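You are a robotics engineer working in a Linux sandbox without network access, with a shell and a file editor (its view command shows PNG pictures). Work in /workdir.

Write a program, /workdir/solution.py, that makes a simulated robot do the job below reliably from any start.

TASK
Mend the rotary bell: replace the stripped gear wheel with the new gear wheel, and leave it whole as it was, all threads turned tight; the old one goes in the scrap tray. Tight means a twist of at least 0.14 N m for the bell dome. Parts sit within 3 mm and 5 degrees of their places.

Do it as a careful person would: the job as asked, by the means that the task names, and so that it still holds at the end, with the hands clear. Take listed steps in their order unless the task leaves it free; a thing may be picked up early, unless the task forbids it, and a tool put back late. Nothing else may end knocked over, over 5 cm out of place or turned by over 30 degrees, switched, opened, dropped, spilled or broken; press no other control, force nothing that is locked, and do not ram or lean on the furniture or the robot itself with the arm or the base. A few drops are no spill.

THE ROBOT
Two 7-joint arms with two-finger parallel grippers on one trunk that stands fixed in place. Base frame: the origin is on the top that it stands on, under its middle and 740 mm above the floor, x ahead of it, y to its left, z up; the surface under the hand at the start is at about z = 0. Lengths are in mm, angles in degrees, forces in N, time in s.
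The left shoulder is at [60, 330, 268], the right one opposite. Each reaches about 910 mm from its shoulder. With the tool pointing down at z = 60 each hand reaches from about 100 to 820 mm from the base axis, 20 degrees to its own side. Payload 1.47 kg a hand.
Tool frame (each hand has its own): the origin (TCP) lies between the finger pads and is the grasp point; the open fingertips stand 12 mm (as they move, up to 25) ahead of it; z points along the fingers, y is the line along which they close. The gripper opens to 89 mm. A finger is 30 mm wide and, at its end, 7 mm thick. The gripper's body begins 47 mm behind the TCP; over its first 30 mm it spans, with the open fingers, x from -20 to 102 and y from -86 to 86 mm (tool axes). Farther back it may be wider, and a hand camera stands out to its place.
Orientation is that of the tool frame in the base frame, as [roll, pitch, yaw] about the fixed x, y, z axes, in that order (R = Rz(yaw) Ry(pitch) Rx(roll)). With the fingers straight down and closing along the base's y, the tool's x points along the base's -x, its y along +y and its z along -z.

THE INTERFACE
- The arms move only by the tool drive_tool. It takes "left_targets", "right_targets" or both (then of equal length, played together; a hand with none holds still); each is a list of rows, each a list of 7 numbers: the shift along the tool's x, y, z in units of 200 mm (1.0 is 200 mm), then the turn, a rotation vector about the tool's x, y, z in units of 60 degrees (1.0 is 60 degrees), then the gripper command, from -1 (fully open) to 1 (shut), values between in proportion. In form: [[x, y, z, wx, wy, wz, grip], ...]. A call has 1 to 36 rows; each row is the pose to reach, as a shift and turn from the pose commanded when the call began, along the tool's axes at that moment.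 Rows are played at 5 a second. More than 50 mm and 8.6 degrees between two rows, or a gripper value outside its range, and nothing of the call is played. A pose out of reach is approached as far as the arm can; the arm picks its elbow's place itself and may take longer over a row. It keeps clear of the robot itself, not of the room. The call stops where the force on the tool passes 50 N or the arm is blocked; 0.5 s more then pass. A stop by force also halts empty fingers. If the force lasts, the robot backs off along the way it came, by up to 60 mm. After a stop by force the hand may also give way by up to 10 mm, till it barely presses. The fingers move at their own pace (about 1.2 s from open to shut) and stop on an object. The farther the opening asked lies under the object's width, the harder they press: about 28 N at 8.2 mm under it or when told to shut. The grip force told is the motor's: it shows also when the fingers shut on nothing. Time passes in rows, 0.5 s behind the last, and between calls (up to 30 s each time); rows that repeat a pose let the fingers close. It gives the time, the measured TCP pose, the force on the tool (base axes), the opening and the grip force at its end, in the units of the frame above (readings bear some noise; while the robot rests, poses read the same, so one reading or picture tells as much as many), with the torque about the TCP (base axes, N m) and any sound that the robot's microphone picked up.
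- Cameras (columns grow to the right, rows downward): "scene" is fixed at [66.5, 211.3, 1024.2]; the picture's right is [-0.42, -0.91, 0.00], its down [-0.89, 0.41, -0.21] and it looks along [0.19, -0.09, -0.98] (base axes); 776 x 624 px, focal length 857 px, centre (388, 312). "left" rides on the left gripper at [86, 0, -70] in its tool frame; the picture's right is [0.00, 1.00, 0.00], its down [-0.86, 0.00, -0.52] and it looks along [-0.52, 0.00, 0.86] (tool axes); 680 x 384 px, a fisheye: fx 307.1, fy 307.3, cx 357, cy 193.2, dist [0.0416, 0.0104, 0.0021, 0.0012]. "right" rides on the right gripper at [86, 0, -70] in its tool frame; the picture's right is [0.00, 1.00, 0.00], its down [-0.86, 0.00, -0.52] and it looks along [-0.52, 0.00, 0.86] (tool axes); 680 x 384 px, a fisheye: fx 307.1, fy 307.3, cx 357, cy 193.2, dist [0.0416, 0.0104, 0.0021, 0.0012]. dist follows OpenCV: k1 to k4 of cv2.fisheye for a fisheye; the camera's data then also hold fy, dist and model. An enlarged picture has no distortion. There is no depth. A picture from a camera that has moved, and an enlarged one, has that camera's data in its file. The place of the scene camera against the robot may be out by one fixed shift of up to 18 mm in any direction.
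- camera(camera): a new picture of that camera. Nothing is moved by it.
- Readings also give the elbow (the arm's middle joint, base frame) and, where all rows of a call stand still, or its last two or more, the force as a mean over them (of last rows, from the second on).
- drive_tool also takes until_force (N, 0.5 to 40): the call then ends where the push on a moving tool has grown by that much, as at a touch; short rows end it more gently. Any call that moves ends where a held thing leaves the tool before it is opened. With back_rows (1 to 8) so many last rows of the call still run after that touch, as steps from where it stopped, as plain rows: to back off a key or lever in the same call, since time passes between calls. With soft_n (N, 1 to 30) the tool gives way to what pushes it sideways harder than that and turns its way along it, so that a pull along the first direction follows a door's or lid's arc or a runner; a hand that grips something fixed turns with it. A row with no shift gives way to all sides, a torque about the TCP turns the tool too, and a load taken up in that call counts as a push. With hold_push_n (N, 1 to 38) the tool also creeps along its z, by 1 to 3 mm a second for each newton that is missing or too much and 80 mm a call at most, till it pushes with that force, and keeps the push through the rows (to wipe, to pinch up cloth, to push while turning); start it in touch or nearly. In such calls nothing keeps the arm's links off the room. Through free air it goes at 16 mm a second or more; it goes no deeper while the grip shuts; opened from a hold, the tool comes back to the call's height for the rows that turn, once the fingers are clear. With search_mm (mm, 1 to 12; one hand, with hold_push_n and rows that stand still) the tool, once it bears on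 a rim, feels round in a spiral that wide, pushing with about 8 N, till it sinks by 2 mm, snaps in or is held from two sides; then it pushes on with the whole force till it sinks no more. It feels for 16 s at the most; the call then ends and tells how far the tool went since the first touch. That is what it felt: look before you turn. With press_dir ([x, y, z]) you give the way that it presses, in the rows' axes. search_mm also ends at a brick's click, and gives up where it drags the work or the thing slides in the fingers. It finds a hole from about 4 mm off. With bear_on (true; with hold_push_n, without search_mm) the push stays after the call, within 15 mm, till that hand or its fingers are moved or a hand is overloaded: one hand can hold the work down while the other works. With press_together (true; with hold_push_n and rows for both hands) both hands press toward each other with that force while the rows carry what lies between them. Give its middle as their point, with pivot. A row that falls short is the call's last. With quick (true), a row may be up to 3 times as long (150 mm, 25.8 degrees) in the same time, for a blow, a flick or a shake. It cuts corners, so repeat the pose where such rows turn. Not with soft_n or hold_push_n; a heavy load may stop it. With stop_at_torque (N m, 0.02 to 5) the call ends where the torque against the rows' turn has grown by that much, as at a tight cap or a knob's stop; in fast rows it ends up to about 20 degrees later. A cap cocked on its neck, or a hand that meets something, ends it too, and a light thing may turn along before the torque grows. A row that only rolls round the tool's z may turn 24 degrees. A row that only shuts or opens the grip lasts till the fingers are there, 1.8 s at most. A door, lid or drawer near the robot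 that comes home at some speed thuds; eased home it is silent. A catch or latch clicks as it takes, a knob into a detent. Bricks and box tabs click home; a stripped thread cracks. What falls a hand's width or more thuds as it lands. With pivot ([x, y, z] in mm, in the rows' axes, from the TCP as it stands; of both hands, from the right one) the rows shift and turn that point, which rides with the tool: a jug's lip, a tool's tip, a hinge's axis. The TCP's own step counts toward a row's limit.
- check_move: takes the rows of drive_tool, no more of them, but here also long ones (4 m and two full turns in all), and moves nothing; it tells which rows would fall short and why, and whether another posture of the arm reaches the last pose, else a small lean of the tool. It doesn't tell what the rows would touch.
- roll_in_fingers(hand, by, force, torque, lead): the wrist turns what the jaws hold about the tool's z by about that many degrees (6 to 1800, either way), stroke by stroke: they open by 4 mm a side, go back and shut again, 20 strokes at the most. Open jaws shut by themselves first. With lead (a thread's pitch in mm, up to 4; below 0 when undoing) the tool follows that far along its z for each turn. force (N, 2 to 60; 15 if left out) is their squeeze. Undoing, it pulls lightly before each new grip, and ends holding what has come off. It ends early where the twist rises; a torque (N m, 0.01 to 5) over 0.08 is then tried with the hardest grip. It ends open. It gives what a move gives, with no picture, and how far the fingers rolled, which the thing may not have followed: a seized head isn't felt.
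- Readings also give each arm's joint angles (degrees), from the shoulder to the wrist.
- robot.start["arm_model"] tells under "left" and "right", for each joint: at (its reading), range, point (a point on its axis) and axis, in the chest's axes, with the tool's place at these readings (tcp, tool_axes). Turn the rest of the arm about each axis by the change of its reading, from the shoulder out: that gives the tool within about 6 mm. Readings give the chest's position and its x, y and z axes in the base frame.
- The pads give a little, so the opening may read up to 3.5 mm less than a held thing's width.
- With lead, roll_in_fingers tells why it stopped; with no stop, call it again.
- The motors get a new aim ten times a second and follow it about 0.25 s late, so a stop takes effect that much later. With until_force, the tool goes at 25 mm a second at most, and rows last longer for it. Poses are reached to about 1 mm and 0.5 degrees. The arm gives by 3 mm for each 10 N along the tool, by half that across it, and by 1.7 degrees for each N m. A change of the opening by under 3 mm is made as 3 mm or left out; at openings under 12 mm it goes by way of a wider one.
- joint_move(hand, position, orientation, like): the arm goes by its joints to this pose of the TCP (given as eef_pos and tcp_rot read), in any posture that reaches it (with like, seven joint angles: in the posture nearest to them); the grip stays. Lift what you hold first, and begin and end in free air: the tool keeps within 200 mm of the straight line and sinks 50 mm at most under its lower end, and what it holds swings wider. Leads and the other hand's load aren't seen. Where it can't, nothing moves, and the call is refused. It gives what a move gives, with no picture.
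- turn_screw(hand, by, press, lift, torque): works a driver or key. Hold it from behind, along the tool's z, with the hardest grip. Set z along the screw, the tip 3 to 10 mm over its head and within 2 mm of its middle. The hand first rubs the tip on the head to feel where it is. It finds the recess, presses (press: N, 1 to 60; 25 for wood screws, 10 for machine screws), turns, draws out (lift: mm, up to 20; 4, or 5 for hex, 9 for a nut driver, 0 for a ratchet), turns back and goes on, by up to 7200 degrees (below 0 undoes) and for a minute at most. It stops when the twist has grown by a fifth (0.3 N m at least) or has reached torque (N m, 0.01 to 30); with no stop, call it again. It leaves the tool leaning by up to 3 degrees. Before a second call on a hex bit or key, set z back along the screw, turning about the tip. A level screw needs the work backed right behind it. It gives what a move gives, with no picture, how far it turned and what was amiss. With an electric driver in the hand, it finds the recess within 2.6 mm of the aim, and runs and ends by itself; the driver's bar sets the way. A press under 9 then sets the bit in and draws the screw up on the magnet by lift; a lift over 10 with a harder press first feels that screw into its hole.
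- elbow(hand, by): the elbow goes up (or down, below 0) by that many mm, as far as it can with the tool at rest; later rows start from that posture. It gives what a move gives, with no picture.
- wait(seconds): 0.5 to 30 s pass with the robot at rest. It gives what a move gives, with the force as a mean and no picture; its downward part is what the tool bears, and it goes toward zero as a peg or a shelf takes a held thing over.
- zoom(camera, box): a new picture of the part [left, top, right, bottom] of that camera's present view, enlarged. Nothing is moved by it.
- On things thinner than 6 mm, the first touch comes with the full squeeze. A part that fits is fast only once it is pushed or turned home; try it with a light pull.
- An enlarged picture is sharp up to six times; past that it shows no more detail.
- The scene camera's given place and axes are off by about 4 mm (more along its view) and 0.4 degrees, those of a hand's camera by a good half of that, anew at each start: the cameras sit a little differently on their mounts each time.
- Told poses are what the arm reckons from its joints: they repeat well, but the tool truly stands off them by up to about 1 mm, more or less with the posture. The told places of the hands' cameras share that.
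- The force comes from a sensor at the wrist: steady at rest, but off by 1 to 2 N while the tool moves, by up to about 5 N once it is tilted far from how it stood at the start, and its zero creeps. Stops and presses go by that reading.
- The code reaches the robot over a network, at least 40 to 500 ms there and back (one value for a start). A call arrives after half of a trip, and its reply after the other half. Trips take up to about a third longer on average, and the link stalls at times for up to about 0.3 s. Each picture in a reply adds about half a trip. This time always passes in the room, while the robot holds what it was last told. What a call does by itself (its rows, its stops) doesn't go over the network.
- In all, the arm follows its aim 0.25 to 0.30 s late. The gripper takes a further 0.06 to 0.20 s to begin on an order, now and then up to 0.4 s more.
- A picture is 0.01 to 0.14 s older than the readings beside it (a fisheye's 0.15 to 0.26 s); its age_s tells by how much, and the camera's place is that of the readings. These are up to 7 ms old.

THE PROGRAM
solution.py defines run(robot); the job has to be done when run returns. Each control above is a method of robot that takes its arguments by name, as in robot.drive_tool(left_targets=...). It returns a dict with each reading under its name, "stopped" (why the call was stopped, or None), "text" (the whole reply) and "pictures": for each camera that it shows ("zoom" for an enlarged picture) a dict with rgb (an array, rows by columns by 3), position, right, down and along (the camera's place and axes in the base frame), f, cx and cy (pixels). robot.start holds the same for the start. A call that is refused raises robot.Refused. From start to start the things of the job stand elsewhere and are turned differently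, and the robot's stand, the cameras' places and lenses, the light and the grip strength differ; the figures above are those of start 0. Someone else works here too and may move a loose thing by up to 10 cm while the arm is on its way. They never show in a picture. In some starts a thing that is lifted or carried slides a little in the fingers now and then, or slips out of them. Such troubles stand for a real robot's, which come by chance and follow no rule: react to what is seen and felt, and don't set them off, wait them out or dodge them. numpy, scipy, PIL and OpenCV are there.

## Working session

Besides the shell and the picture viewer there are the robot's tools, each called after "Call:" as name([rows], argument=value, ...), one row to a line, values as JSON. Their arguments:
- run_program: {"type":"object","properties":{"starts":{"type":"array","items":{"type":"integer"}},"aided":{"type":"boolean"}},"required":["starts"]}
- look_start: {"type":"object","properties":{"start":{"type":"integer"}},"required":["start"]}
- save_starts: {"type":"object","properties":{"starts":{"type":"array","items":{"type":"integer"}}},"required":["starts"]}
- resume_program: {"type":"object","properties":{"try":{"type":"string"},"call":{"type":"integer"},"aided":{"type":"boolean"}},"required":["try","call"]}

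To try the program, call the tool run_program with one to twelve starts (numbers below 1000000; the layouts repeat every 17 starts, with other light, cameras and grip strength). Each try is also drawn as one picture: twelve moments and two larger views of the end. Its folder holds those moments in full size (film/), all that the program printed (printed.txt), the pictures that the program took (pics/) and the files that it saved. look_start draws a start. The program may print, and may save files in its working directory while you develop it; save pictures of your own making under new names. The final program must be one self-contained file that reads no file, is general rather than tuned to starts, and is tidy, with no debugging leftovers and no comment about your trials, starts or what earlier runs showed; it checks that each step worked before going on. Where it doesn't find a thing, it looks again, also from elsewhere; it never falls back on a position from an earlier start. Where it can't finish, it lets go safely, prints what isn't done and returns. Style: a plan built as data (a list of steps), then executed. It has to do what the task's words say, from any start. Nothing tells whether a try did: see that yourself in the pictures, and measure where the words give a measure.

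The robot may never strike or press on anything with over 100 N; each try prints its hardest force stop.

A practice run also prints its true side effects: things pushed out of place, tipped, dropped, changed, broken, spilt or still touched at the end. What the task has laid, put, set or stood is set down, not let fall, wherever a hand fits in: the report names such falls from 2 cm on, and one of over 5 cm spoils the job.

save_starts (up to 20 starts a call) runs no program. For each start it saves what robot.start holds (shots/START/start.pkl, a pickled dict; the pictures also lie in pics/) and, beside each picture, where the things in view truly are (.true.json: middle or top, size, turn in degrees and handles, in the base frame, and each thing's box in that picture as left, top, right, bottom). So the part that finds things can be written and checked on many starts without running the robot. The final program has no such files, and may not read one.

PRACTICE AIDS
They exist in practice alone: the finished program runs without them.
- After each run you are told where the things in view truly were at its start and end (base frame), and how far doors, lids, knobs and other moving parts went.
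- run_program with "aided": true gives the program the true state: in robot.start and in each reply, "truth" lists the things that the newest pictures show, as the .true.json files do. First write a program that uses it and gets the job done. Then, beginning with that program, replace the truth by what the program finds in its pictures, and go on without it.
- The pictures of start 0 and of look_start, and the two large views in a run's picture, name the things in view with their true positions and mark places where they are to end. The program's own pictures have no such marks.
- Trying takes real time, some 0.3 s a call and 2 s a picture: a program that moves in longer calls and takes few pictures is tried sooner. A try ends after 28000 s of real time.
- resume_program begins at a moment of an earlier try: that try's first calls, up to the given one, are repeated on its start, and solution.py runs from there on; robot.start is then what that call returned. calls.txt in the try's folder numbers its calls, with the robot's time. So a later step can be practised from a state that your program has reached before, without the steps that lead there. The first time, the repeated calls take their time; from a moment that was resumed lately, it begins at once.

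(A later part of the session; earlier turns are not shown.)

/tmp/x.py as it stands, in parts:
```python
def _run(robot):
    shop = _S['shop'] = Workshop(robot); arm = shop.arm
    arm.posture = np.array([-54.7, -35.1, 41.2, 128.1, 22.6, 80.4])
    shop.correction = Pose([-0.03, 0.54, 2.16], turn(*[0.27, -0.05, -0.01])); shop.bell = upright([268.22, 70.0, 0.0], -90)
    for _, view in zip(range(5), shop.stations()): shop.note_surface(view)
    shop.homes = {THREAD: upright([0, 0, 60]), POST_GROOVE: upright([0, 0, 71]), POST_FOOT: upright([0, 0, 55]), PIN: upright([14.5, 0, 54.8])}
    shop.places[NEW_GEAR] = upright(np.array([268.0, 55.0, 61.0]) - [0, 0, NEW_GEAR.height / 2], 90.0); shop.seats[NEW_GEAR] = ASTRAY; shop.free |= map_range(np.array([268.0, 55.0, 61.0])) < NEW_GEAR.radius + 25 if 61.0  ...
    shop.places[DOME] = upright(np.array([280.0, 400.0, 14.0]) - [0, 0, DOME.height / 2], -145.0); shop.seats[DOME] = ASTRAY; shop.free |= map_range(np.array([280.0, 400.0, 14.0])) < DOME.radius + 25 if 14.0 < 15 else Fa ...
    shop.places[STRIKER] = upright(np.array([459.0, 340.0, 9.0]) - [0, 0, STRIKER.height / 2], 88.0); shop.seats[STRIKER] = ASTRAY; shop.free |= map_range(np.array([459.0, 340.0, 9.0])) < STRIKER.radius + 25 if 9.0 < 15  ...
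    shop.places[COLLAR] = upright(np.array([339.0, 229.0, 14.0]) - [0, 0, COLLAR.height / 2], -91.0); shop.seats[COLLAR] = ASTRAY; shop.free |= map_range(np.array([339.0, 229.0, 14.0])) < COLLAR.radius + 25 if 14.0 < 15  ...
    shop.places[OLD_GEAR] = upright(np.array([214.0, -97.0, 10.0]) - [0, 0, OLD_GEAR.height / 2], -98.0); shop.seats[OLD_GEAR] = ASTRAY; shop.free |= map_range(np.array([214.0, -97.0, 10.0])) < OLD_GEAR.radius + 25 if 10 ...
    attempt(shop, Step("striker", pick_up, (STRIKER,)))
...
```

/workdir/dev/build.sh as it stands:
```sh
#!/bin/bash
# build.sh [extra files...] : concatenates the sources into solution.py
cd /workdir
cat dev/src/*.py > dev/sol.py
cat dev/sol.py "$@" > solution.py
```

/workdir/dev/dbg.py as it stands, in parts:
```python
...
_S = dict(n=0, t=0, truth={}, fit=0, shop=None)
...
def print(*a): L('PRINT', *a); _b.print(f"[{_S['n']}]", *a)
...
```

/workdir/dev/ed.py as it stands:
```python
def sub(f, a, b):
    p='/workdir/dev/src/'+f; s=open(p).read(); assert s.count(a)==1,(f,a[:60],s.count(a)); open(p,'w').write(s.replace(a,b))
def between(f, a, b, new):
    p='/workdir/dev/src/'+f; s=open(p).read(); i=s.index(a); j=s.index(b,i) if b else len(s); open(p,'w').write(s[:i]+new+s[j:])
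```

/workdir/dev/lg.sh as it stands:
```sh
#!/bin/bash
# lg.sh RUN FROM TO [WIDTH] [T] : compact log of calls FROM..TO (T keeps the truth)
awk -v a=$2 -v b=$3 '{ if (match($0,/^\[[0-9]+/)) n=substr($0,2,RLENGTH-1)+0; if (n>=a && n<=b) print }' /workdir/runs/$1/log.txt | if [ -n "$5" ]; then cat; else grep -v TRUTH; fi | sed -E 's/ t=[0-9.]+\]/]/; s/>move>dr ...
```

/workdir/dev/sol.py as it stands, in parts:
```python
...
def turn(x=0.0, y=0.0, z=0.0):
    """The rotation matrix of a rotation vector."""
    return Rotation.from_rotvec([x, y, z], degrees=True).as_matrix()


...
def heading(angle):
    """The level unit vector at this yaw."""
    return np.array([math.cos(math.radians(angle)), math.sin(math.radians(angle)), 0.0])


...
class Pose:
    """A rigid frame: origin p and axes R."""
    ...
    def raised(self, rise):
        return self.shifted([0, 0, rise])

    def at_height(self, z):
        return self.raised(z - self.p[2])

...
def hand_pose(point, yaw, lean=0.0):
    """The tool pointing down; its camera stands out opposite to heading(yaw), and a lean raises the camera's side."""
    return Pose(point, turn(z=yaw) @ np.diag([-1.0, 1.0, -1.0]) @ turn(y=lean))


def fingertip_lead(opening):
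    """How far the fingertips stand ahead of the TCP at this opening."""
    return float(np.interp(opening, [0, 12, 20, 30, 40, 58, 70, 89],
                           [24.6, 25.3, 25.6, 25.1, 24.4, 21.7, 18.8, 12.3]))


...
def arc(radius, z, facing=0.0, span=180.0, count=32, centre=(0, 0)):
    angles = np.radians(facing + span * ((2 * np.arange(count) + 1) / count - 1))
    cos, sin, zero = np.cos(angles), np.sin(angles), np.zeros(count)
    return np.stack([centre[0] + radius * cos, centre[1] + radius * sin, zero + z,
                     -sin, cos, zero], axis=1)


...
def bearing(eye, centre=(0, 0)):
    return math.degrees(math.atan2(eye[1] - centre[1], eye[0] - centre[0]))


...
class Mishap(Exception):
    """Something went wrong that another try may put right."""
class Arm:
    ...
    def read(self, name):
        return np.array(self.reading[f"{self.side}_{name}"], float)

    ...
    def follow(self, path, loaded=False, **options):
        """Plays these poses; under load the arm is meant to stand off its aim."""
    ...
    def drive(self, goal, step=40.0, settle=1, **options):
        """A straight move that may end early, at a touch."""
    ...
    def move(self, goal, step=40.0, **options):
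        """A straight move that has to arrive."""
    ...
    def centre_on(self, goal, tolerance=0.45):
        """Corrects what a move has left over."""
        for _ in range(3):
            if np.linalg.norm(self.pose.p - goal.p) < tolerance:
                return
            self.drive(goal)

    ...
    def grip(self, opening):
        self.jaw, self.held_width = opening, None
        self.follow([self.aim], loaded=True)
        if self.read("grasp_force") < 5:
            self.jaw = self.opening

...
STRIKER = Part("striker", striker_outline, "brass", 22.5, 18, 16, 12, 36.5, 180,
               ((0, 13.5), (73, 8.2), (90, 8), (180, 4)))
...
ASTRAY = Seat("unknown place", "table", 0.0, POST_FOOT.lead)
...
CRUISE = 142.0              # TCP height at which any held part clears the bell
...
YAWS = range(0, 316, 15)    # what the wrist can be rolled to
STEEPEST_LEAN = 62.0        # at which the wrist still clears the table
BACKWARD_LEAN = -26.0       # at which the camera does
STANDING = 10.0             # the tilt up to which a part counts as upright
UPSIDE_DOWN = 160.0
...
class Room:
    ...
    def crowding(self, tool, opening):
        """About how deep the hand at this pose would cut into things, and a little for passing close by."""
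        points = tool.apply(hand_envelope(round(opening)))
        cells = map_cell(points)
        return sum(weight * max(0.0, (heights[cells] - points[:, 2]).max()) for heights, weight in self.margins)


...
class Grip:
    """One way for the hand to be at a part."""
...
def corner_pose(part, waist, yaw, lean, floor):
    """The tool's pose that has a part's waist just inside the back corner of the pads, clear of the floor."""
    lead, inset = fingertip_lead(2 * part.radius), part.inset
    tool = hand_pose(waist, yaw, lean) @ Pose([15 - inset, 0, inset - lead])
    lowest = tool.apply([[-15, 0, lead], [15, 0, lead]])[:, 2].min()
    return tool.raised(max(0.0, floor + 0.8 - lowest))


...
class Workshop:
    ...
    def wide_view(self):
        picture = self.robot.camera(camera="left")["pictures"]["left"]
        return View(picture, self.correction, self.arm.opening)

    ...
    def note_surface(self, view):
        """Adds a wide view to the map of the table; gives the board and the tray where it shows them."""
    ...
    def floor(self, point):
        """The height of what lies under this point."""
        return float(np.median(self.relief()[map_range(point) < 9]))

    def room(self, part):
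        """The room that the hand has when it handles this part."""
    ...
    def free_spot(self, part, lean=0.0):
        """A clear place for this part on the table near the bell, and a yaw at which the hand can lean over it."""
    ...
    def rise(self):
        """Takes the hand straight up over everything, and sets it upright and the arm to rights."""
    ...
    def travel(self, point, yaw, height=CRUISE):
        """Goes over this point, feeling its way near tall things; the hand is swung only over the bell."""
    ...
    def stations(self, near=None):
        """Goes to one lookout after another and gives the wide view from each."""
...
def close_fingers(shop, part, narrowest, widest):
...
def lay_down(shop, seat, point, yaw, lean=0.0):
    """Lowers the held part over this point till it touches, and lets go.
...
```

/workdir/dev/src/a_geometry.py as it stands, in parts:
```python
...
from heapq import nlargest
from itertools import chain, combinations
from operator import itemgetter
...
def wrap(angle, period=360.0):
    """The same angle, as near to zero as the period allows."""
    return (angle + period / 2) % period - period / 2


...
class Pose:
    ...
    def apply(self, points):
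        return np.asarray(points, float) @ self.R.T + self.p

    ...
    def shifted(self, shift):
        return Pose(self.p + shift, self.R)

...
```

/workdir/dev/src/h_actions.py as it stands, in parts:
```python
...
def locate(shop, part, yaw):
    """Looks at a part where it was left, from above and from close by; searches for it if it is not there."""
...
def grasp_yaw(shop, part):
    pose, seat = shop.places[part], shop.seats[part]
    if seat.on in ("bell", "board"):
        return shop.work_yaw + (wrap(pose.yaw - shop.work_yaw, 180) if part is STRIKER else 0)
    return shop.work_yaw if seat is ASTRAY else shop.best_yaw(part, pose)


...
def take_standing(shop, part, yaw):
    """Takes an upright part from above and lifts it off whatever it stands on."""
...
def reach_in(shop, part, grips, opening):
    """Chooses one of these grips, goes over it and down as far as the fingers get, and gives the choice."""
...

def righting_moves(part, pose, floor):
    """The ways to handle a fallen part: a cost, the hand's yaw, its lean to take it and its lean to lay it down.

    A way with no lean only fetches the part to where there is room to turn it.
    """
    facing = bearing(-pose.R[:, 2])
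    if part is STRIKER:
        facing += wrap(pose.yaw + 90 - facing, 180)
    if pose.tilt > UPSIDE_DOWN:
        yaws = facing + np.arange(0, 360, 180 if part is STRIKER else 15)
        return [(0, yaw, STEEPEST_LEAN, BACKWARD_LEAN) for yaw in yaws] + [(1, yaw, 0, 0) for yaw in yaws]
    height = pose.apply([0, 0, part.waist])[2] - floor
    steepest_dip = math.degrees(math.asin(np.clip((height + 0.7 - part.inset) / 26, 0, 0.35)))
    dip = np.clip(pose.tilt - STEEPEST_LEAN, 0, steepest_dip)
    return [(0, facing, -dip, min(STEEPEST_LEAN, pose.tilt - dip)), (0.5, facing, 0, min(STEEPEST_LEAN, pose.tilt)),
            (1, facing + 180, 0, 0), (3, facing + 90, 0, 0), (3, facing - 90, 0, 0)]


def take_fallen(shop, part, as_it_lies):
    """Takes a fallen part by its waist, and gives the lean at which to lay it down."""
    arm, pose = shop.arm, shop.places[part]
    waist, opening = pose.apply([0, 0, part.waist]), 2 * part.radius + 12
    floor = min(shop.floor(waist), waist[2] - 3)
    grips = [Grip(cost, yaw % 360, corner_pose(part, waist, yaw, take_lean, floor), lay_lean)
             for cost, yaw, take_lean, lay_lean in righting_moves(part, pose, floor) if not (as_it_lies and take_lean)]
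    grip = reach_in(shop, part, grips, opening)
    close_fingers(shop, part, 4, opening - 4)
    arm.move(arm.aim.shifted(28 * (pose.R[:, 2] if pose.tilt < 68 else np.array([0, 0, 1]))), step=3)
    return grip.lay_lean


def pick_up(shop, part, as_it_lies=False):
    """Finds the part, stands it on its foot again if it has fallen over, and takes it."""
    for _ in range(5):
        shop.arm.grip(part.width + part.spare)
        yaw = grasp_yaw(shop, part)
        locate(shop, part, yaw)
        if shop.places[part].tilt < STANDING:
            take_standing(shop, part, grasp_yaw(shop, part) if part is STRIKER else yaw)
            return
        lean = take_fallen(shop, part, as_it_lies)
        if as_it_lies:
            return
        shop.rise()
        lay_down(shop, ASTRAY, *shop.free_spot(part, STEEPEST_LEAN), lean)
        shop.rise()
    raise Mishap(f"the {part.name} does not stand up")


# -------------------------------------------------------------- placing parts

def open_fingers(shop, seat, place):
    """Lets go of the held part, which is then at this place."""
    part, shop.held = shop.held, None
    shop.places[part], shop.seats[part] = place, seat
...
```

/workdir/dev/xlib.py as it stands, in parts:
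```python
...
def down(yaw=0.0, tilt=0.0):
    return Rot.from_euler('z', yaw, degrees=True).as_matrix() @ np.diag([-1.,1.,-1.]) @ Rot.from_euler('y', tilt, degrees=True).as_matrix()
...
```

```bash
cd /workdir; dev/lg.sh 037_start5 15 210 250 T | grep -v check | grep -E "TRUTH bell striker|close_fingers|lay_down>drive|open_fingers>grip|PRINT|unwind|FIT|reach_in>drive|reach" | cut -c1-230 | grep -v "travel>mv" | head -90
```

```text
[22] FIT inspect striker [459. 340. 0.] 14 -> [459.27 339.71 17.63] yaw 87.9 tilt 179.3 mid [459.4 339.6 8.6] like 0.73 score 0.58 7s
[24] pick_up>take_fallen>reach_in>grip 1 pos [549.2, 339.9, 142.2] yaw -89.8 F [-0.3, -0.2, 1.5] Tz -0.04 op 57.2 0.0 J [15, 10, -16, 120, 4, 50, -94]
[26] take_fallen>reach_in>travel>swing 5 pos [267.5, 69.9, 141.6] yaw -2.0 F [-0.2, -0.1, 1.3] Tz -0.04 op 57.2 0.0 J [24, -22, 28, 152, 14, 49, 39]
[28] take_fallen>reach_in>mv 9 pos [448.3, 339.8, 142.1] yaw -1.7 F [-0.9, -0.3, 2.1] Tz 0.0 op 57.2 0.1 J [18, 15, -26, 176, -12, -73, 5]
[29] take_fallen>reach_in>mv 12 {uf 5} pos [449.3, 339.7, 35.6] yaw -2.6 F [-0.9, -0.4, 2.1] Tz 0.02 op 57.2 0.0 J [-12, 51, 5, 163, -7, -94, -9]
[30] pick_up>take_fallen>reach_in>drive 8 {uf 4} pos [449.0, 339.7, 25.2] yaw -1.7 F [-0.9, -0.7, 2.1] Tz 0.05 op 57.2 0.0 J [-24, 55, 15, 162, -9, -95, -20]
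[31] take_fallen>reach_in>centre_on>drive 2 pos [447.7, 340.1, 25.0] yaw -1.8 F [-0.7, -0.2, 2.1] Tz -0.01 op 57.2 0.1 J [-24, 56, 15, 162, -9, -95, -20]
[32] take_fallen>reach_in>centre_on>drive 2 pos [449.0, 340.1, 25.0] yaw -2.7 F [-0.8, -0.4, 2.0] Tz 0.03 op 57.2 0.1 J [-24, 55, 15, 162, -8, -94, -20]
[33] take_fallen>reach_in>centre_on>drive 2 pos [448.9, 340.2, 25.0] yaw -2.7 F [-0.8, -0.4, 2.0] Tz 0.02 op 57.2 0.1 J [-24, 55, 15, 162, -8, -94, -20]
[34] pick_up>take_fallen>close_fingers>grip 1 pos [448.5, 340.5, 25.1] yaw -1.9 F [-0.9, -0.5, 2.4] Tz 0.01 op 44.5 26.9 J [-24, 55, 15, 162, -9, -95, -20]
[35] TRUTH bell striker [459.0, 340.0, 37.0] 88.0 180
[36] TRUTH bell striker [459.0, 340.0, 125.0] 88.0 180
[37] TRUTH bell striker [439.0, 341.0, 125.0] 88.0 118
[39] TRUTH bell striker [472.0, 340.0, 125.0] 90.0 118
[40] TRUTH bell striker [464.0, 340.0, 130.0] 90.0 92
[41] TRUTH bell striker [464.0, 341.0, 20.0] 90.0 92
[42] pick_up>lay_down>drive 17 {uf 3} pos [480.1, 341.0, 28.2] yaw 0.0 F [-0.3, -0.1, 1.9] Tz -0.05 op 44.5 27.3 ['stopped in row 5: TOUCH'] J [41, 39, -47, 111, 26, 71, -21]
[42] TRUTH bell striker [464.0, 341.0, 17.0] 90.0 92
[43] pick_up>lay_down>drive 14 {uf 3} pos [480.1, 341.0, 28.2] yaw 0.0 F [-0.2, -0.2, 2.0] Tz -0.06 op 44.5 27.0 ['stopped in row 2: TOUCH'] J [41, 39, -47, 111, 26, 71, -21]
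[44] pick_up>lay_down>drive 14 {uf 3} pos [480.1, 341.0, 28.2] yaw 0.0 F [-0.3, -0.1, 1.9] Tz -0.06 op 44.5 27.4 ['stopped in row 3: TOUCH'] J [40, 39, -46, 111, 26, 70, -21]
[45] pick_up>lay_down>open_fingers>grip 1 pos [480.1, 341.0, 28.2] yaw 0.0 F [-0.3, -0.3, 1.6] Tz -0.05 op 56.8 0.0 J [40, 39, -46, 111, 26, 70, -21]
[45] TRUTH bell striker [449.0, 341.0, 9.0] 91.0 180
[61] FIT inspect striker [473. 341. 0.] 14 -> [443.24 334.64 11.6 ] yaw 90.9 tilt 95.0 mid [452.2 334.8 10.8] like 0.25 score 0.21 8s
[72] FIT inspect striker [446. 344. 0.] 12 -> [448.81 340.48 17.19] yaw 90.8 tilt 179.4 mid [448.7 340.4 8.2] like 0.74 score 0.60 6s
[75] pick_up>take_fallen>reach_in>grip 1 pos [536.1, 343.2, 142.2] yaw -90.0 F [-0.2, -0.5, 1.3] Tz -0.03 op 56.8 0.1 J [109, -24, -106, 122, -28, 55, -71]
[77] take_fallen>reach_in>travel>swing 5 pos [267.3, 70.2, 141.9] yaw -179.6 F [-0.6, -0.4, 1.2] Tz -0.04 op 56.8 0.0 J [106, -32, -54, 150, -32, 55, -103]
[79] take_fallen>reach_in>mv 2 pos [440.7, 340.6, 142.0] yaw -179.3 F [-0.2, -0.5, 1.0] Tz -0.03 op 56.8 0.1 J [81, -48, -75, 139, -51, 68, -142]
[80] take_fallen>reach_in>mv 12 {uf 5} pos [439.9, 340.1, 34.7] yaw -179.3 F [-0.4, -0.6, 1.1] Tz -0.03 op 56.8 0.2 J [94, -46, -99, 142, -65, 52, -136]
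[81] pick_up>take_fallen>reach_in>drive 8 {uf 4} pos [440.1, 340.5, 24.9] yaw -179.3 F [-0.4, -0.7, 1.2] Tz -0.03 op 56.8 0.1 J [95, -47, -101, 142, -66, 51, -135]
[82] take_fallen>reach_in>centre_on>drive 2 pos [441.3, 340.8, 23.9] yaw -179.3 F [-0.3, -0.6, 1.1] Tz -0.03 op 56.8 0.1 J [96, -47, -101, 142, -67, 51, -135]
[83] take_fallen>reach_in>centre_on>drive 2 pos [440.6, 339.6, 23.9] yaw -179.3 F [-0.5, -0.7, 1.2] Tz -0.03 op 56.8 0.0 J [96, -47, -101, 142, -67, 51, -134]
[84] take_fallen>reach_in>centre_on>drive 2 pos [440.2, 340.6, 24.8] yaw -178.8 F [-0.5, -0.8, 1.1] Tz -0.03 op 56.8 0.0 J [95, -47, -101, 142, -66, 51, -134]
[85] pick_up>take_fallen>close_fingers>grip 1 pos [440.3, 340.6, 24.8] yaw -178.8 F [-0.5, -0.9, 1.3] Tz -0.03 op 44.5 27.5 J [95, -47, -101, 142, -66, 51, -134]
[86] TRUTH bell striker [449.0, 341.0, 37.0] 91.0 180
[87] TRUTH bell striker [450.0, 340.0, 126.0] 91.0 180
[88] TRUTH bell striker [449.0, 340.0, 304.0] 91.0 180
[89] pick_up>rise>unwind 0 {'position': [290.0, 180.0, 320.0], 'orientation': [180, 0, -90.0], 'like': [-54.7, -35.1, 41.2, 128.1, 22.6, 80.4, -75.0]} pos [290.2, 180.0, 319.7] yaw -90.0 F [-0.4, -1.0, 0.8] Tz -0.01 op 44.5 27.6 J
[89] TRUTH bell striker [290.0, 189.0, 304.0] 180.0 180
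[91] TRUTH bell striker [281.0, 180.0, 304.0] -90.0 180
[92] TRUTH bell striker [460.0, 340.0, 127.0] -90.0 180
[94] TRUTH bell striker [459.0, 340.0, 21.0] -90.0 180
[95] pick_up>lay_down>drive 14 {uf 3} pos [468.9, 339.2, 24.9] yaw -0.1 F [-0.4, -0.4, 1.3] Tz -0.02 op 44.5 26.9 ['stopped in row 12: TOUCH'] J [-104, -46, 105, 136, 64, 51, -46]
[95] TRUTH bell striker [460.0, 339.0, 9.0] -90.0 180
[96] pick_up>lay_down>open_fingers>grip 1 pos [468.8, 339.2, 24.8] yaw -0.1 F [-0.4, -0.3, 1.1] Tz -0.02 op 56.8 0.1 J [-104, -46, 105, 136, 64, 51, -46]
[111] FIT inspect striker [460. 340. 0.] 14 -> [460.45 338.54 17.88] yaw 89.5 tilt 179.0 mid [460.3 338.5 8.9] like 0.79 score 0.64 7s
[114] pick_up>take_fallen>reach_in>grip 1 pos [550.0, 339.5, 142.0] yaw -90.1 F [-0.6, -0.5, 1.0] Tz -0.02 op 56.8 0.2 J [-120, -22, 114, 119, 24, 54, -109]
[116] take_fallen>reach_in>travel>swing 5 pos [268.6, 69.7, 142.1] yaw -0.1 F [-0.6, -0.3, 0.8] Tz -0.02 op 56.8 0.0 J [-27, -64, 69, 146, 59, 79, 5]
[118] take_fallen>reach_in>mv 2 pos [468.2, 337.7, 141.9] yaw -0.3 F [-0.4, -0.3, 1.1] Tz -0.03 op 56.8 0.2 J [-87, -36, 80, 135, 42, 60, -34]
[119] take_fallen>reach_in>mv 12 {uf 5} pos [467.6, 338.5, 33.4] yaw -0.3 F [-0.5, -0.3, 1.2] Tz -0.03 op 56.8 0.1 J [-106, -37, 107, 138, 55, 45, -40]
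[120] pick_up>take_fallen>reach_in>drive 8 {uf 4} pos [468.9, 337.9, 24.7] yaw -0.8 F [-0.5, -0.3, 1.2] Tz -0.03 op 56.8 0.1 J [-108, -38, 110, 137, 56, 44, -42]
[121] take_fallen>reach_in>centre_on>drive 2 pos [468.8, 337.9, 24.7] yaw -0.8 F [-0.5, -0.5, 1.0] Tz -0.03 op 56.8 0.1 J [-108, -38, 110, 137, 56, 44, -42]
[122] take_fallen>reach_in>centre_on>drive 2 pos [467.7, 338.7, 24.6] yaw -0.3 F [-0.3, -0.4, 1.3] Tz -0.03 op 56.8 0.1 J [-108, -38, 109, 138, 56, 44, -42]
[123] take_fallen>reach_in>centre_on>drive 2 pos [467.7, 338.7, 24.6] yaw -0.3 F [-0.3, -0.4, 1.2] Tz -0.03 op 56.8 0.0 J [-108, -38, 109, 138, 56, 44, -42]
[124] pick_up>take_fallen>close_fingers>grip 1 pos [468.3, 338.8, 24.5] yaw -0.4 F [-0.3, -0.4, 1.1] Tz -0.03 op 44.5 27.2 J [-108, -38, 110, 138, 56, 44, -42]
[124] TRUTH bell striker [461.0, 339.0, 9.0] -91.0 180
[125] TRUTH bell striker [461.0, 338.0, 37.0] -91.0 180
[126] TRUTH bell striker [461.0, 339.0, 126.0] -91.0 180
[128] TRUTH bell striker [460.0, 341.0, 126.0] -90.0 180
[129] TRUTH bell striker [461.0, 340.0, 127.0] -90.0 180
[130] TRUTH bell striker [460.0, 341.0, 21.0] -90.0 180
[131] pick_up>lay_down>drive 14 {uf 3} pos [468.2, 339.8, 24.5] yaw 0.2 F [-0.3, 0.0, 1.4] Tz -0.03 op 44.5 27.2 ['stopped in row 11: TOUCH'] J [-109, -36, 110, 138, 55, 43, -40]
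[131] TRUTH bell striker [461.0, 340.0, 9.0] -90.0 180
[132] pick_up>lay_down>open_fingers>grip 1 pos [468.1, 339.8, 24.5] yaw 0.1 F [-0.3, -0.3, 1.0] Tz -0.03 op 56.8 0.0 J [-109, -36, 110, 138, 55, 43, -40]
[147] FIT inspect striker [460. 339. 0.] 14 -> [460.84 339.26 17.62] yaw 90.0 tilt 179.3 mid [460.7 339.2 8.6] like 0.76 score 0.60 8s
[149] pick_up>take_fallen>reach_in>grip 1 pos [550.4, 339.9, 142.3] yaw -89.9 F [-0.4, -0.4, 0.9] Tz -0.03 op 56.8 0.1 J [-54, 17, 56, 119, -18, 53, -78]
[151] take_fallen>reach_in>travel>swing 5 pos [268.3, 70.1, 141.6] yaw 0.2 F [-0.4, -0.5, 0.9] Tz -0.03 op 56.8 0.1 J [-26, -61, 69, 147, 57, 76, 6]
[153] take_fallen>reach_in>mv 9 pos [449.6, 338.6, 142.1] yaw 0.4 F [-1.0, -0.5, 1.6] Tz 0.03 op 56.8 0.0 J [33, 16, -38, 176, -8, -72, 10]
[154] take_fallen>reach_in>mv 12 {uf 5} pos [450.2, 339.4, 34.9] yaw 0.0 F [-1.0, -1.0, 1.5] Tz 0.1 op 56.8 0.0 J [-18, 52, 13, 163, -4, -94, -14]
[155] pick_up>take_fallen>reach_in>drive 8 {uf 4} pos [449.6, 339.6, 24.7] yaw 0.0 F [-0.9, -0.8, 1.3] Tz 0.08 op 56.8 0.0 J [-34, 59, 26, 162, -6, -94, -30]
[156] take_fallen>reach_in>centre_on>drive 2 pos [449.8, 339.1, 25.2] yaw 0.0 F [-0.8, -0.8, 1.3] Tz 0.08 op 56.8 0.1 J [-36, 60, 27, 162, -6, -94, -31]
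[157] pick_up>take_fallen>close_fingers>grip 1 pos [449.9, 338.9, 25.5] yaw -0.2 F [-0.9, -0.8, 1.5] Tz 0.07 op 44.5 27.4 J [-36, 60, 27, 162, -7, -95, -31]
[157] TRUTH bell striker [461.0, 339.0, 9.0] -90.0 180
[158] TRUTH bell striker [460.0, 339.0, 37.0] -90.0 180
[159] TRUTH bell striker [460.0, 339.0, 126.0] -90.0 180
[160] TRUTH bell striker [440.0, 338.0, 125.0] -90.0 118
[161] TRUTH bell striker [440.0, 339.0, 125.0] -90.0 118
[162] TRUTH bell striker [471.0, 339.0, 124.0] -90.0 118
[163] TRUTH bell striker [465.0, 340.0, 131.0] -90.0 91
[164] TRUTH bell striker [464.0, 340.0, 20.0] -90.0 91
[165] pick_up>lay_down>drive 17 {uf 3} pos [481.3, 340.2, 28.0] yaw -0.1 F [-0.1, -0.4, 1.0] Tz -0.07 op 44.5 27.5 ['stopped in row 5: TOUCH'] J [29, 33, -33, 112, 17, 67, -14]
[165] TRUTH bell striker [465.0, 340.0, 17.0] -90.0 91
[166] pick_up>lay_down>drive 14 {uf 3} pos [481.3, 340.1, 28.0] yaw -0.1 F [-0.2, -0.4, 1.2] Tz -0.07 op 44.5 27.4 ['stopped in row 2: TOUCH'] J [29, 33, -33, 112, 17, 67, -14]
[167] pick_up>lay_down>drive 14 {uf 3} pos [481.5, 340.1, 28.0] yaw -0.1 F [-0.2, -0.4, 1.1] Tz -0.07 op 44.5 27.2 ['stopped in row 3: TOUCH'] J [29, 33, -33, 112, 17, 67, -14]
[168] pick_up>lay_down>open_fingers>grip 1 pos [481.3, 340.1, 28.0] yaw -0.1 F [-0.1, -0.8, 0.7] Tz -0.08 op 56.4 0.2 J [29, 33, -33, 112, 17, 67, -14]
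[168] TRUTH bell striker [453.0, 340.0, 9.0] -87.0 180
[184] FIT inspect striker [474. 341. 0.] 14 -> [474.63 337.79 3.22] yaw -87.3 tilt 70.3 mid [466.2 337.4 6.3] like 0.34 score 0.21 8s
[195] FIT inspect striker [450. 330. 0.] 12 -> [452.88 339.35 17.18] yaw 92.7 tilt 179.0 mid [452.8 339.3 8.2] like 0.80 score 0.65 6s
[197] pick_up>take_fallen>reach_in>grip 1 pos [540.1, 330.1, 142.3] yaw -89.9 F [0.0, -0.8, 0.8] Tz -0.03 op 56.4 0.0 J [63, 19, -66, 122, 21, 53, -105]
[199] take_fallen>reach_in>travel>swing 5 pos [267.6, 70.9, 142.7] yaw 2.8 F [-0.4, -0.4, 0.8] Tz -0.02 op 56.4 0.0 J [68, -21, -16, 152, -8, 48, 60]
[201] take_fallen>reach_in>mv 9 pos [441.6, 338.2, 141.7] yaw 2.8 F [-0.6, -0.8, 1.4] Tz 0.07 op 56.4 0.0 J [51, -50, -74, 170, -159, 36, 116]
```

```bash
cd /workdir; python3 dev/mkstate.py 034_start5 667 'BODY' > /tmp/base.py
python3 - <<'P'
s=open('/tmp/base.py').read()
s=s.replace("    for _, view in zip(range(5), shop.stations()): shop.note_surface(view)\n","")
body='''def tr():
        shop.wide_view(); c, y, t = _S['truth']['bell striker']; print('striker', c, y, t); return np.array(c), y, t
    shop.headway = lambda p: 500
    c, y, t = tr()
    arm.grip(57)
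    waist = np.array([459.3, 339.7, 4.0])
    tool = corner_pose(STRIKER, waist, 178, 62, 0)
    shop.travel(tool.p, 178); arm.move(tool.at_height(CRUISE)); arm.move(tool.raised(10), step=10, until_force=5); arm.drive(tool, step=1.5, until_force=4)
    shop.places[STRIKER] = Pose([459.3, 339.7, 17.5], turn(z=88) @ turn(x=180))
    close_fingers(shop, STRIKER, 4, 53)
    shop.rise()
    lay_down(shop, ASTRAY, np.array([460., 340, 0]), 180, -34)
    tr()
    shop.rise()
'''
open('/tmp/x.py','w').write(s.replace('BODY',body))
P
dev/build.sh dev/dbg.py /tmp/x.py
```

```text
(no output)
```

Call:
resume_program(try="034_start5", call=660, aided=true)

```text
start 5: the program ran to its end; ended at 1252 s after 23 calls; force stops 0; side effects: none; picture: runs/038_start5/film.png
truly, at the start (base frame, mm): new gear wheel middle [340.0, -18.0, 6.0], turned 114.0 degrees; bell dome middle [268.0, 70.0, 74.0], turned -90.0 degrees; bell scrap top [213.0, -90.0, 4.0], turned 144.0 degrees; blue plug middle [337.0, -238.0, 6.0], turned 90.0 degrees; bell leaflet middle [546.0, 29.0, 133.0], turned -93.0 degrees; scrap tray middle [213.0, -90.0, 13.0], turned 144.0 degrees; blue plug middle [337.0, -302.0, 6.0], turned 90.0 degrees; bell parts board middle [338.0, 240.0, 10.0], turned -90.0 degrees; blue lead middle [238.0, -270.0, 3.0]; thumb lever middle [246.0, 86.0, 56.0], turned to -0.0 degrees (shut 0.0, open 24.0); black plug middle [337.0, -348.0, 6.0], turned 90.0 degrees; black plug middle [337.0, -412.0, 6.0], turned 90.0 degrees; black lead middle [238.0, -380.0, 3.0]; white plug middle [337.0, -457.0, 6.0], turned 90.0 degrees
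truly, at the end (base frame, mm): new gear wheel middle [268.0, 55.0, 61.0], turned 90.0 degrees; bell striker middle [446.0, 340.0, 9.0], turned 85.0 degrees; retaining collar middle [339.0, 229.0, 14.0], turned -91.0 degrees; bell dome middle [280.0, 400.0, 14.0], turned -145.0 degrees; stripped gear wheel middle [214.0, -97.0, 10.0], turned -98.0 degrees; bell scrap top [213.0, -90.0, 4.0], turned 144.0 degrees; bell parts board middle [339.0, 239.0, 10.0], turned -90.0 degrees; bell leaflet middle [550.0, 29.0, 133.0], turned -94.0 degrees; white plug middle [337.0, -457.0, 6.0], turned 90.0 degrees; pedal ball race middle [278.0, 600.0, 23.0], turned -90.0 degrees; black plug middle [337.0, -412.0, 6.0], turned 90.0 degrees; thumb lever middle [246.0, 86.0, 56.0], turned to -0.0 degrees (shut 0.0, open 24.0); black lead middle [238.0, -380.0, 3.0]; black plug middle [337.0, -348.0, 6.0], turned 90.0 degrees; pedal ball race middle [215.0, 593.0, 23.0], turned -90.0 degrees; blue plug middle [337.0, -302.0, 6.0], turned 90.0 degrees
truly, parts that move: thumb lever turns from 0 (shut) to 24 (open) degrees: -0 at the start, -0 to -0 on the way, -0 at the end
[2] striker [459.0, 340.0, 9.0] 88.0 180
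[21] striker [446.0, 340.0, 9.0] 85.0 180
calls 23 t 1252.0
```

```bash
cd /workdir; python3 - <<'P'
s=open('/tmp/base.py').read()
s=s.replace("    for _, view in zip(range(5), shop.stations()): shop.note_surface(view)\n","")
body='''def tr():
        shop.wide_view(); c, y, t = _S['truth']['bell striker']; print('striker', c, y, t); return np.array(c), y, t
    shop.headway = lambda p: 500
    c, y, t = tr()
    arm.grip(40)
    foot = np.array([459.3, 339.7, 0.0]); yaw = 88
    way = heading(yaw + 90)
    def at(u, z): return hand_pose(foot + (u + 20) * way + [0, 0, z + fingertip_lead(40)], yaw)
    shop.travel(at(-8, 14).p, yaw); arm.move(at(-8, 24), step=10, until_force=5); arm.move(at(-8, 14), step=2, until_force=4); arm.centre_on(at(-8, 14))
    for u, z in [(-4.3,14), (1,16), (6.6,16.7), (13.3,16), (18,14), (21,11.5), (23.5,9.5)]:
        arm.drive(at(u, z), step=1.5, until_force=5); tr()
    shop.rise()
    tr()
'''
open('/tmp/x.py','w').write(s.replace('BODY',body))
P
dev/build.sh dev/dbg.py /tmp/x.py
```

```text
(no output)
```

Call:
resume_program(try="034_start5", call=660, aided=true)

```text
start 5: the program ran to its end; ended at 1232 s after 22 calls; force stops 0; side effects: none; picture: runs/039_start5/film.png
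truly, at the start (base frame, mm): new gear wheel middle [340.0, -18.0, 6.0], turned 114.0 degrees; bell dome middle [268.0, 70.0, 74.0], turned -90.0 degrees; bell scrap top [213.0, -90.0, 4.0], turned 144.0 degrees; blue plug middle [337.0, -238.0, 6.0], turned 90.0 degrees; bell leaflet middle [546.0, 29.0, 133.0], turned -93.0 degrees; scrap tray middle [213.0, -90.0, 13.0], turned 144.0 degrees; blue plug middle [337.0, -302.0, 6.0], turned 90.0 degrees; bell parts board middle [338.0, 240.0, 10.0], turned -90.0 degrees; blue lead middle [238.0, -270.0, 3.0]; thumb lever middle [246.0, 86.0, 56.0], turned to -0.0 degrees (shut 0.0, open 24.0); black plug middle [337.0, -348.0, 6.0], turned 90.0 degrees; black plug middle [337.0, -412.0, 6.0], turned 90.0 degrees; black lead middle [238.0, -380.0, 3.0]; white plug middle [337.0, -457.0, 6.0], turned 90.0 degrees
truly, at the end (base frame, mm): new gear wheel middle [268.0, 55.0, 61.0], turned 90.0 degrees; bell striker middle [442.0, 342.0, 7.0], turned 87.0 degrees; retaining collar middle [339.0, 229.0, 14.0], turned -91.0 degrees; bell dome middle [280.0, 400.0, 14.0], turned -145.0 degrees; stripped gear wheel middle [214.0, -97.0, 10.0], turned -98.0 degrees; bell scrap top [213.0, -90.0, 4.0], turned 144.0 degrees; bell parts board middle [339.0, 239.0, 10.0], turned -90.0 degrees; thumb lever middle [246.0, 86.0, 56.0], turned to -0.0 degrees (shut 0.0, open 24.0); bell leaflet middle [550.0, 29.0, 133.0], turned -94.0 degrees; pedal ball race middle [215.0, 593.0, 23.0], turned -90.0 degrees; white plug middle [337.0, -457.0, 6.0], turned 90.0 degrees; black plug middle [337.0, -412.0, 6.0], turned 90.0 degrees; black lead middle [238.0, -380.0, 3.0]; black plug middle [337.0, -348.0, 6.0], turned 90.0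 degrees; pedal parts board middle [243.0, 655.0, 13.0], turned -90.0 degrees; blue plug middle [337.0, -302.0, 6.0], turned 90.0 degrees
truly, parts that move: thumb lever turns from 0 (shut) to 24 (open) degrees: -0 at the start, -0 to -0 on the way, -0 at the end
[2] striker [459.0, 340.0, 9.0] 88.0 180
[8] striker [459.0, 340.0, 9.0] 88.0 180
[10] striker [456.0, 340.0, 10.0] 88.0 167
[12] striker [453.0, 341.0, 10.0] 88.0 150
[14] striker [449.0, 340.0, 11.0] 88.0 129
[16] striker [445.0, 342.0, 9.0] 88.0 104
[18] striker [443.0, 341.0, 8.0] 87.0 90
[20] striker [441.0, 341.0, 7.0] 87.0 74
[22] striker [442.0, 342.0, 7.0] 87.0 73
calls 22 t 1231.8
```

```bash
cd /workdir; python3 - <<'P'
import sys; sys.path.insert(0,'dev')
from ed import *
between('h_actions.py','def righting_moves(','def take_fallen(','''def righting_moves(part, pose, floor):
    """The ways to handle a fallen part: a cost, the hand's yaw, its lean to take it and its lean to lay it down.

    A way with no lean only fetches the part to where there is room to turn it.
    """
    facing = bearing(-pose.R[:, 2])
    if part is STRIKER:
        facing += wrap(pose.yaw + 90 - facing, 180)
    if part is STRIKER and pose.tilt > UPSIDE_DOWN:
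        return [(0, facing, 0, 0), (0, facing + 180, 0, 0)]
    if pose.tilt > UPSIDE_DOWN:
        return [(0, yaw, STEEPEST_LEAN, BACKWARD_LEAN) for yaw in YAWS] + [(1, yaw, 0, 0) for yaw in YAWS]
    height = pose.apply([0, 0, part.waist])[2] - floor
    steepest_dip = math.degrees(math.asin(np.clip((height + 0.7 - part.inset) / 26, 0, 0.35)))
    dip = np.clip(pose.tilt - STEEPEST_LEAN, 0, steepest_dip)
    return [(0, facing, -dip, min(STEEPEST_LEAN, pose.tilt - dip)), (0.5, facing, 0, min(STEEPEST_LEAN, pose.tilt)),
            (1, facing + 180, 0, 0), (3, facing + 90, 0, 0), (3, facing - 90, 0, 0)]


def tip_striker(shop):
    """Tips the upside-down striker onto its side: one fingertip leads its pinion over in an arc."""
    arm, pose, opening = shop.arm, shop.places[STRIKER], 24
    across, heights = [-9, -4.3, 1, 6.6, 13.3, 18, 21, 23.5], [14, 14, 16, 16.7, 16, 14, 11.5, 9.5]
    paths = {}
    for yaw, side in product((pose.yaw % 180, pose.yaw % 180 + 180), (-90, 90)):
        tool = hand_pose([*pose.p[:2], fingertip_lead(opening)], yaw)
        path = [tool.shifted((step + opening / 2) * heading(yaw + side)).raised(np.interp(step, across, heights))
                for step in np.linspace(across[0], across[-1], 30)]
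        paths[Grip(shop.room(STRIKER).crowding(path[-1], opening), yaw, path[0])] = path
    arm.follow(paths[reach_in(shop, STRIKER, paths, opening)], until_force=5)
    shop.places[STRIKER] = arm.pose.shifted(0).at_height(0)


''')
between('h_actions.py','def pick_up(','# -------------------------------------------------------------- placing parts','''def pick_up(shop, part, as_it_lies=False):
    """Finds the part, stands it on its foot again if it has fallen over, and takes it."""
    for _ in range(6):
        shop.arm.grip(part.width + part.spare)
        yaw = grasp_yaw(shop, part)
        locate(shop, part, yaw)
        pose = shop.places[part]
        if pose.tilt < STANDING:
            take_standing(shop, part, grasp_yaw(shop, part) if part is STRIKER else yaw)
            return
        if part is STRIKER and pose.tilt > UPSIDE_DOWN and shop.floor(pose.p) == 0:
            tip_striker(shop)
        else:
            lean = take_fallen(shop, part, as_it_lies)
            if as_it_lies:
                return
            shop.rise()
            lay_down(shop, ASTRAY, *shop.free_spot(part, STEEPEST_LEAN), lean)
        shop.rise()
    raise Mishap(f"the {part.name} does not stand up")


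''')
sub('h_actions.py','''    arm.follow(paths[reach_in(shop, STRIKER, paths, opening)], until_force=5)
    shop.places[STRIKER] = arm.pose.shifted(0).at_height(0)
''','''    path = paths[reach_in(shop, STRIKER, paths, opening)]
    arm.follow(path, until_force=5)
    shop.places[STRIKER] = pose.shifted((path[-1].p - path[0].p) / 2)
''')
sub('a_geometry.py','import chain, combinations','import chain, combinations, product')
P
python3 dev/mkstate.py 034_start5 667 'attempt(shop, Step("striker", pick_up, (STRIKER,)))' > /tmp/x.py; echo TRIES=1 >> /tmp/x.py; dev/build.sh dev/dbg.py /tmp/x.py
```

```text
(no output)
```

Call:
resume_program(try="034_start5", call=660, aided=true)

```text
start 5: the program ran to its end; ended at 1402 s after 93 calls; force stops 0; side effects: bell striker is still touched; picture: runs/040_start5/film.png
truly, at the start (base frame, mm): new gear wheel middle [340.0, -18.0, 6.0], turned 114.0 degrees; bell dome middle [268.0, 70.0, 74.0], turned -90.0 degrees; bell scrap top [213.0, -90.0, 4.0], turned 144.0 degrees; blue plug middle [337.0, -238.0, 6.0], turned 90.0 degrees; bell leaflet middle [546.0, 29.0, 133.0], turned -93.0 degrees; scrap tray middle [213.0, -90.0, 13.0], turned 144.0 degrees; blue plug middle [337.0, -302.0, 6.0], turned 90.0 degrees; bell parts board middle [338.0, 240.0, 10.0], turned -90.0 degrees; blue lead middle [238.0, -270.0, 3.0]; thumb lever middle [246.0, 86.0, 56.0], turned to -0.0 degrees (shut 0.0, open 24.0); black plug middle [337.0, -348.0, 6.0], turned 90.0 degrees; black plug middle [337.0, -412.0, 6.0], turned 90.0 degrees; black lead middle [238.0, -380.0, 3.0]; white plug middle [337.0, -457.0, 6.0], turned 90.0 degrees
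truly, at the end (base frame, mm): new gear wheel middle [268.0, 55.0, 61.0], turned 90.0 degrees; bell striker middle [459.0, 340.0, 47.0], turned 84.0 degrees; retaining collar middle [339.0, 229.0, 14.0], turned -91.0 degrees; bell dome middle [280.0, 400.0, 14.0], turned -145.0 degrees; stripped gear wheel middle [214.0, -97.0, 10.0], turned -98.0 degrees; bell scrap top [213.0, -90.0, 4.0], turned 144.0 degrees; bell parts board middle [339.0, 239.0, 10.0], turned -90.0 degrees; bell leaflet middle [550.0, 29.0, 133.0], turned -94.0 degrees; thumb lever middle [246.0, 86.0, 56.0], turned to -0.0 degrees (shut 0.0, open 24.0); white plug middle [337.0, -457.0, 6.0], turned 90.0 degrees; black plug middle [337.0, -412.0, 6.0], turned 90.0 degrees; black lead middle [238.0, -380.0, 3.0]; black plug middle [337.0, -348.0, 6.0], turned 90.0 degrees; pedal parts board middle [243.0, 655.0, 13.0], turned -90.0 degrees; blue plug middle [337.0, -302.0, 6.0], turned 90.0 degrees; blue lead middle [238.0, -270.0, 3.0]
truly, parts that move: thumb lever turns from 0 (shut) to 24 (open) degrees: -0 at the start, -0 to -0 on the way, -0 at the end
calls 93 t 1401.6
```

```bash
cd /workdir; dev/lg.sh 040_start5 15 210 250 T | grep -v check | grep -E "TRUTH bell striker|close_fingers|lay_down>drive|open_fingers>grip|PRINT|unwind|FIT|tip_striker " | cut -c1-200 | head -40
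```

```text
[22] FIT inspect striker [459. 340. 0.] 14 -> [459.38 339.9 17.68] yaw 87.9 tilt 179.1 mid [459.5 339.8 8.7] like 0.76 score 0.62 10s
[34] pick_up>tip_striker 30 {uf 5} pos [424.8, 340.3, 36.5] yaw 87.9 F [-1.2, 0.2, 7.0] Tz -0.04 op 24.4 0.1 J [-15, 3, 13, 151, -2, 26, 88]
[34] TRUTH bell striker [442.0, 341.0, 7.0] 87.0 82
[35] TRUTH bell striker [441.0, 342.0, 7.0] 87.0 73
[48] FIT inspect striker [443. 340. 0.] 14 -> [433.02 341.14 4.53] yaw 86.9 tilt 73.1 mid [441.6 341. 7.1] like 0.62 score 0.50 10s
[57] pick_up>take_fallen>close_fingers>grip 1 pos [454.9, 341.0, 25.7] yaw -3.1 F [-0.1, -0.4, 1.5] Tz -0.05 op 43.9 27.4 J [4, 12, -5, 140, 2, 33, -6]
[57] TRUTH bell striker [441.0, 341.0, 7.0] 87.0 74
[58] TRUTH bell striker [442.0, 341.0, 35.0] 87.0 74
[59] TRUTH bell striker [441.0, 341.0, 123.0] 87.0 74
[60] TRUTH bell striker [443.0, 342.0, 122.0] 86.0 69
[61] TRUTH bell striker [443.0, 341.0, 122.0] 86.0 69
[62] TRUTH bell striker [436.0, 340.0, 122.0] 90.0 69
[63] TRUTH bell striker [460.0, 340.0, 122.0] 83.0 7
[64] TRUTH bell striker [460.0, 340.0, 20.0] 83.0 7
[65] pick_up>lay_down>drive 21 {uf 3} pos [448.1, 340.3, 29.5] yaw 0.2 F [-0.8, -1.0, 2.7] Tz 0.04 op 43.9 27.1 ['stopped in row 11: TOUCH'] J [-34, 58, 26, 162, -6, -95, -29]
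[65] TRUTH bell striker [460.0, 340.0, 9.0] 83.0 7
[66] pick_up>lay_down>open_fingers>grip 1 pos [448.1, 340.4, 29.5] yaw 0.2 F [-0.8, -0.7, 1.9] Tz 0.05 op 56.4 0.0 J [-34, 58, 26, 162, -6, -95, -29]
[66] TRUTH bell striker [459.0, 340.0, 9.0] 84.0 0
[82] FIT inspect striker [459. 339. 0.] 14 -> [458.78 338.88 1.07] yaw 83.5 tilt 0.7 mid [458.9 339. 10.1] like 0.83 score 0.72 7s
[92] pick_up>take_standing>close_fingers>grip 1 pos [459.3, 337.9, 37.4] yaw 83.2 F [-0.2, -0.3, 0.9] Tz -0.03 op 16.0 26.8 J [38, 11, -37, 144, 14, 29, 72]
[92] TRUTH bell striker [460.0, 340.0, 9.0] 84.0 0
[93] TRUTH bell striker [459.0, 340.0, 47.0] 84.0 0
```

```bash
cd /workdir; mkdir -p dev/old/src_v4; cp dev/src/*.py dev/old/src_v4/; dev/build.sh dev/dbg.py
```

```text
(no output)
```

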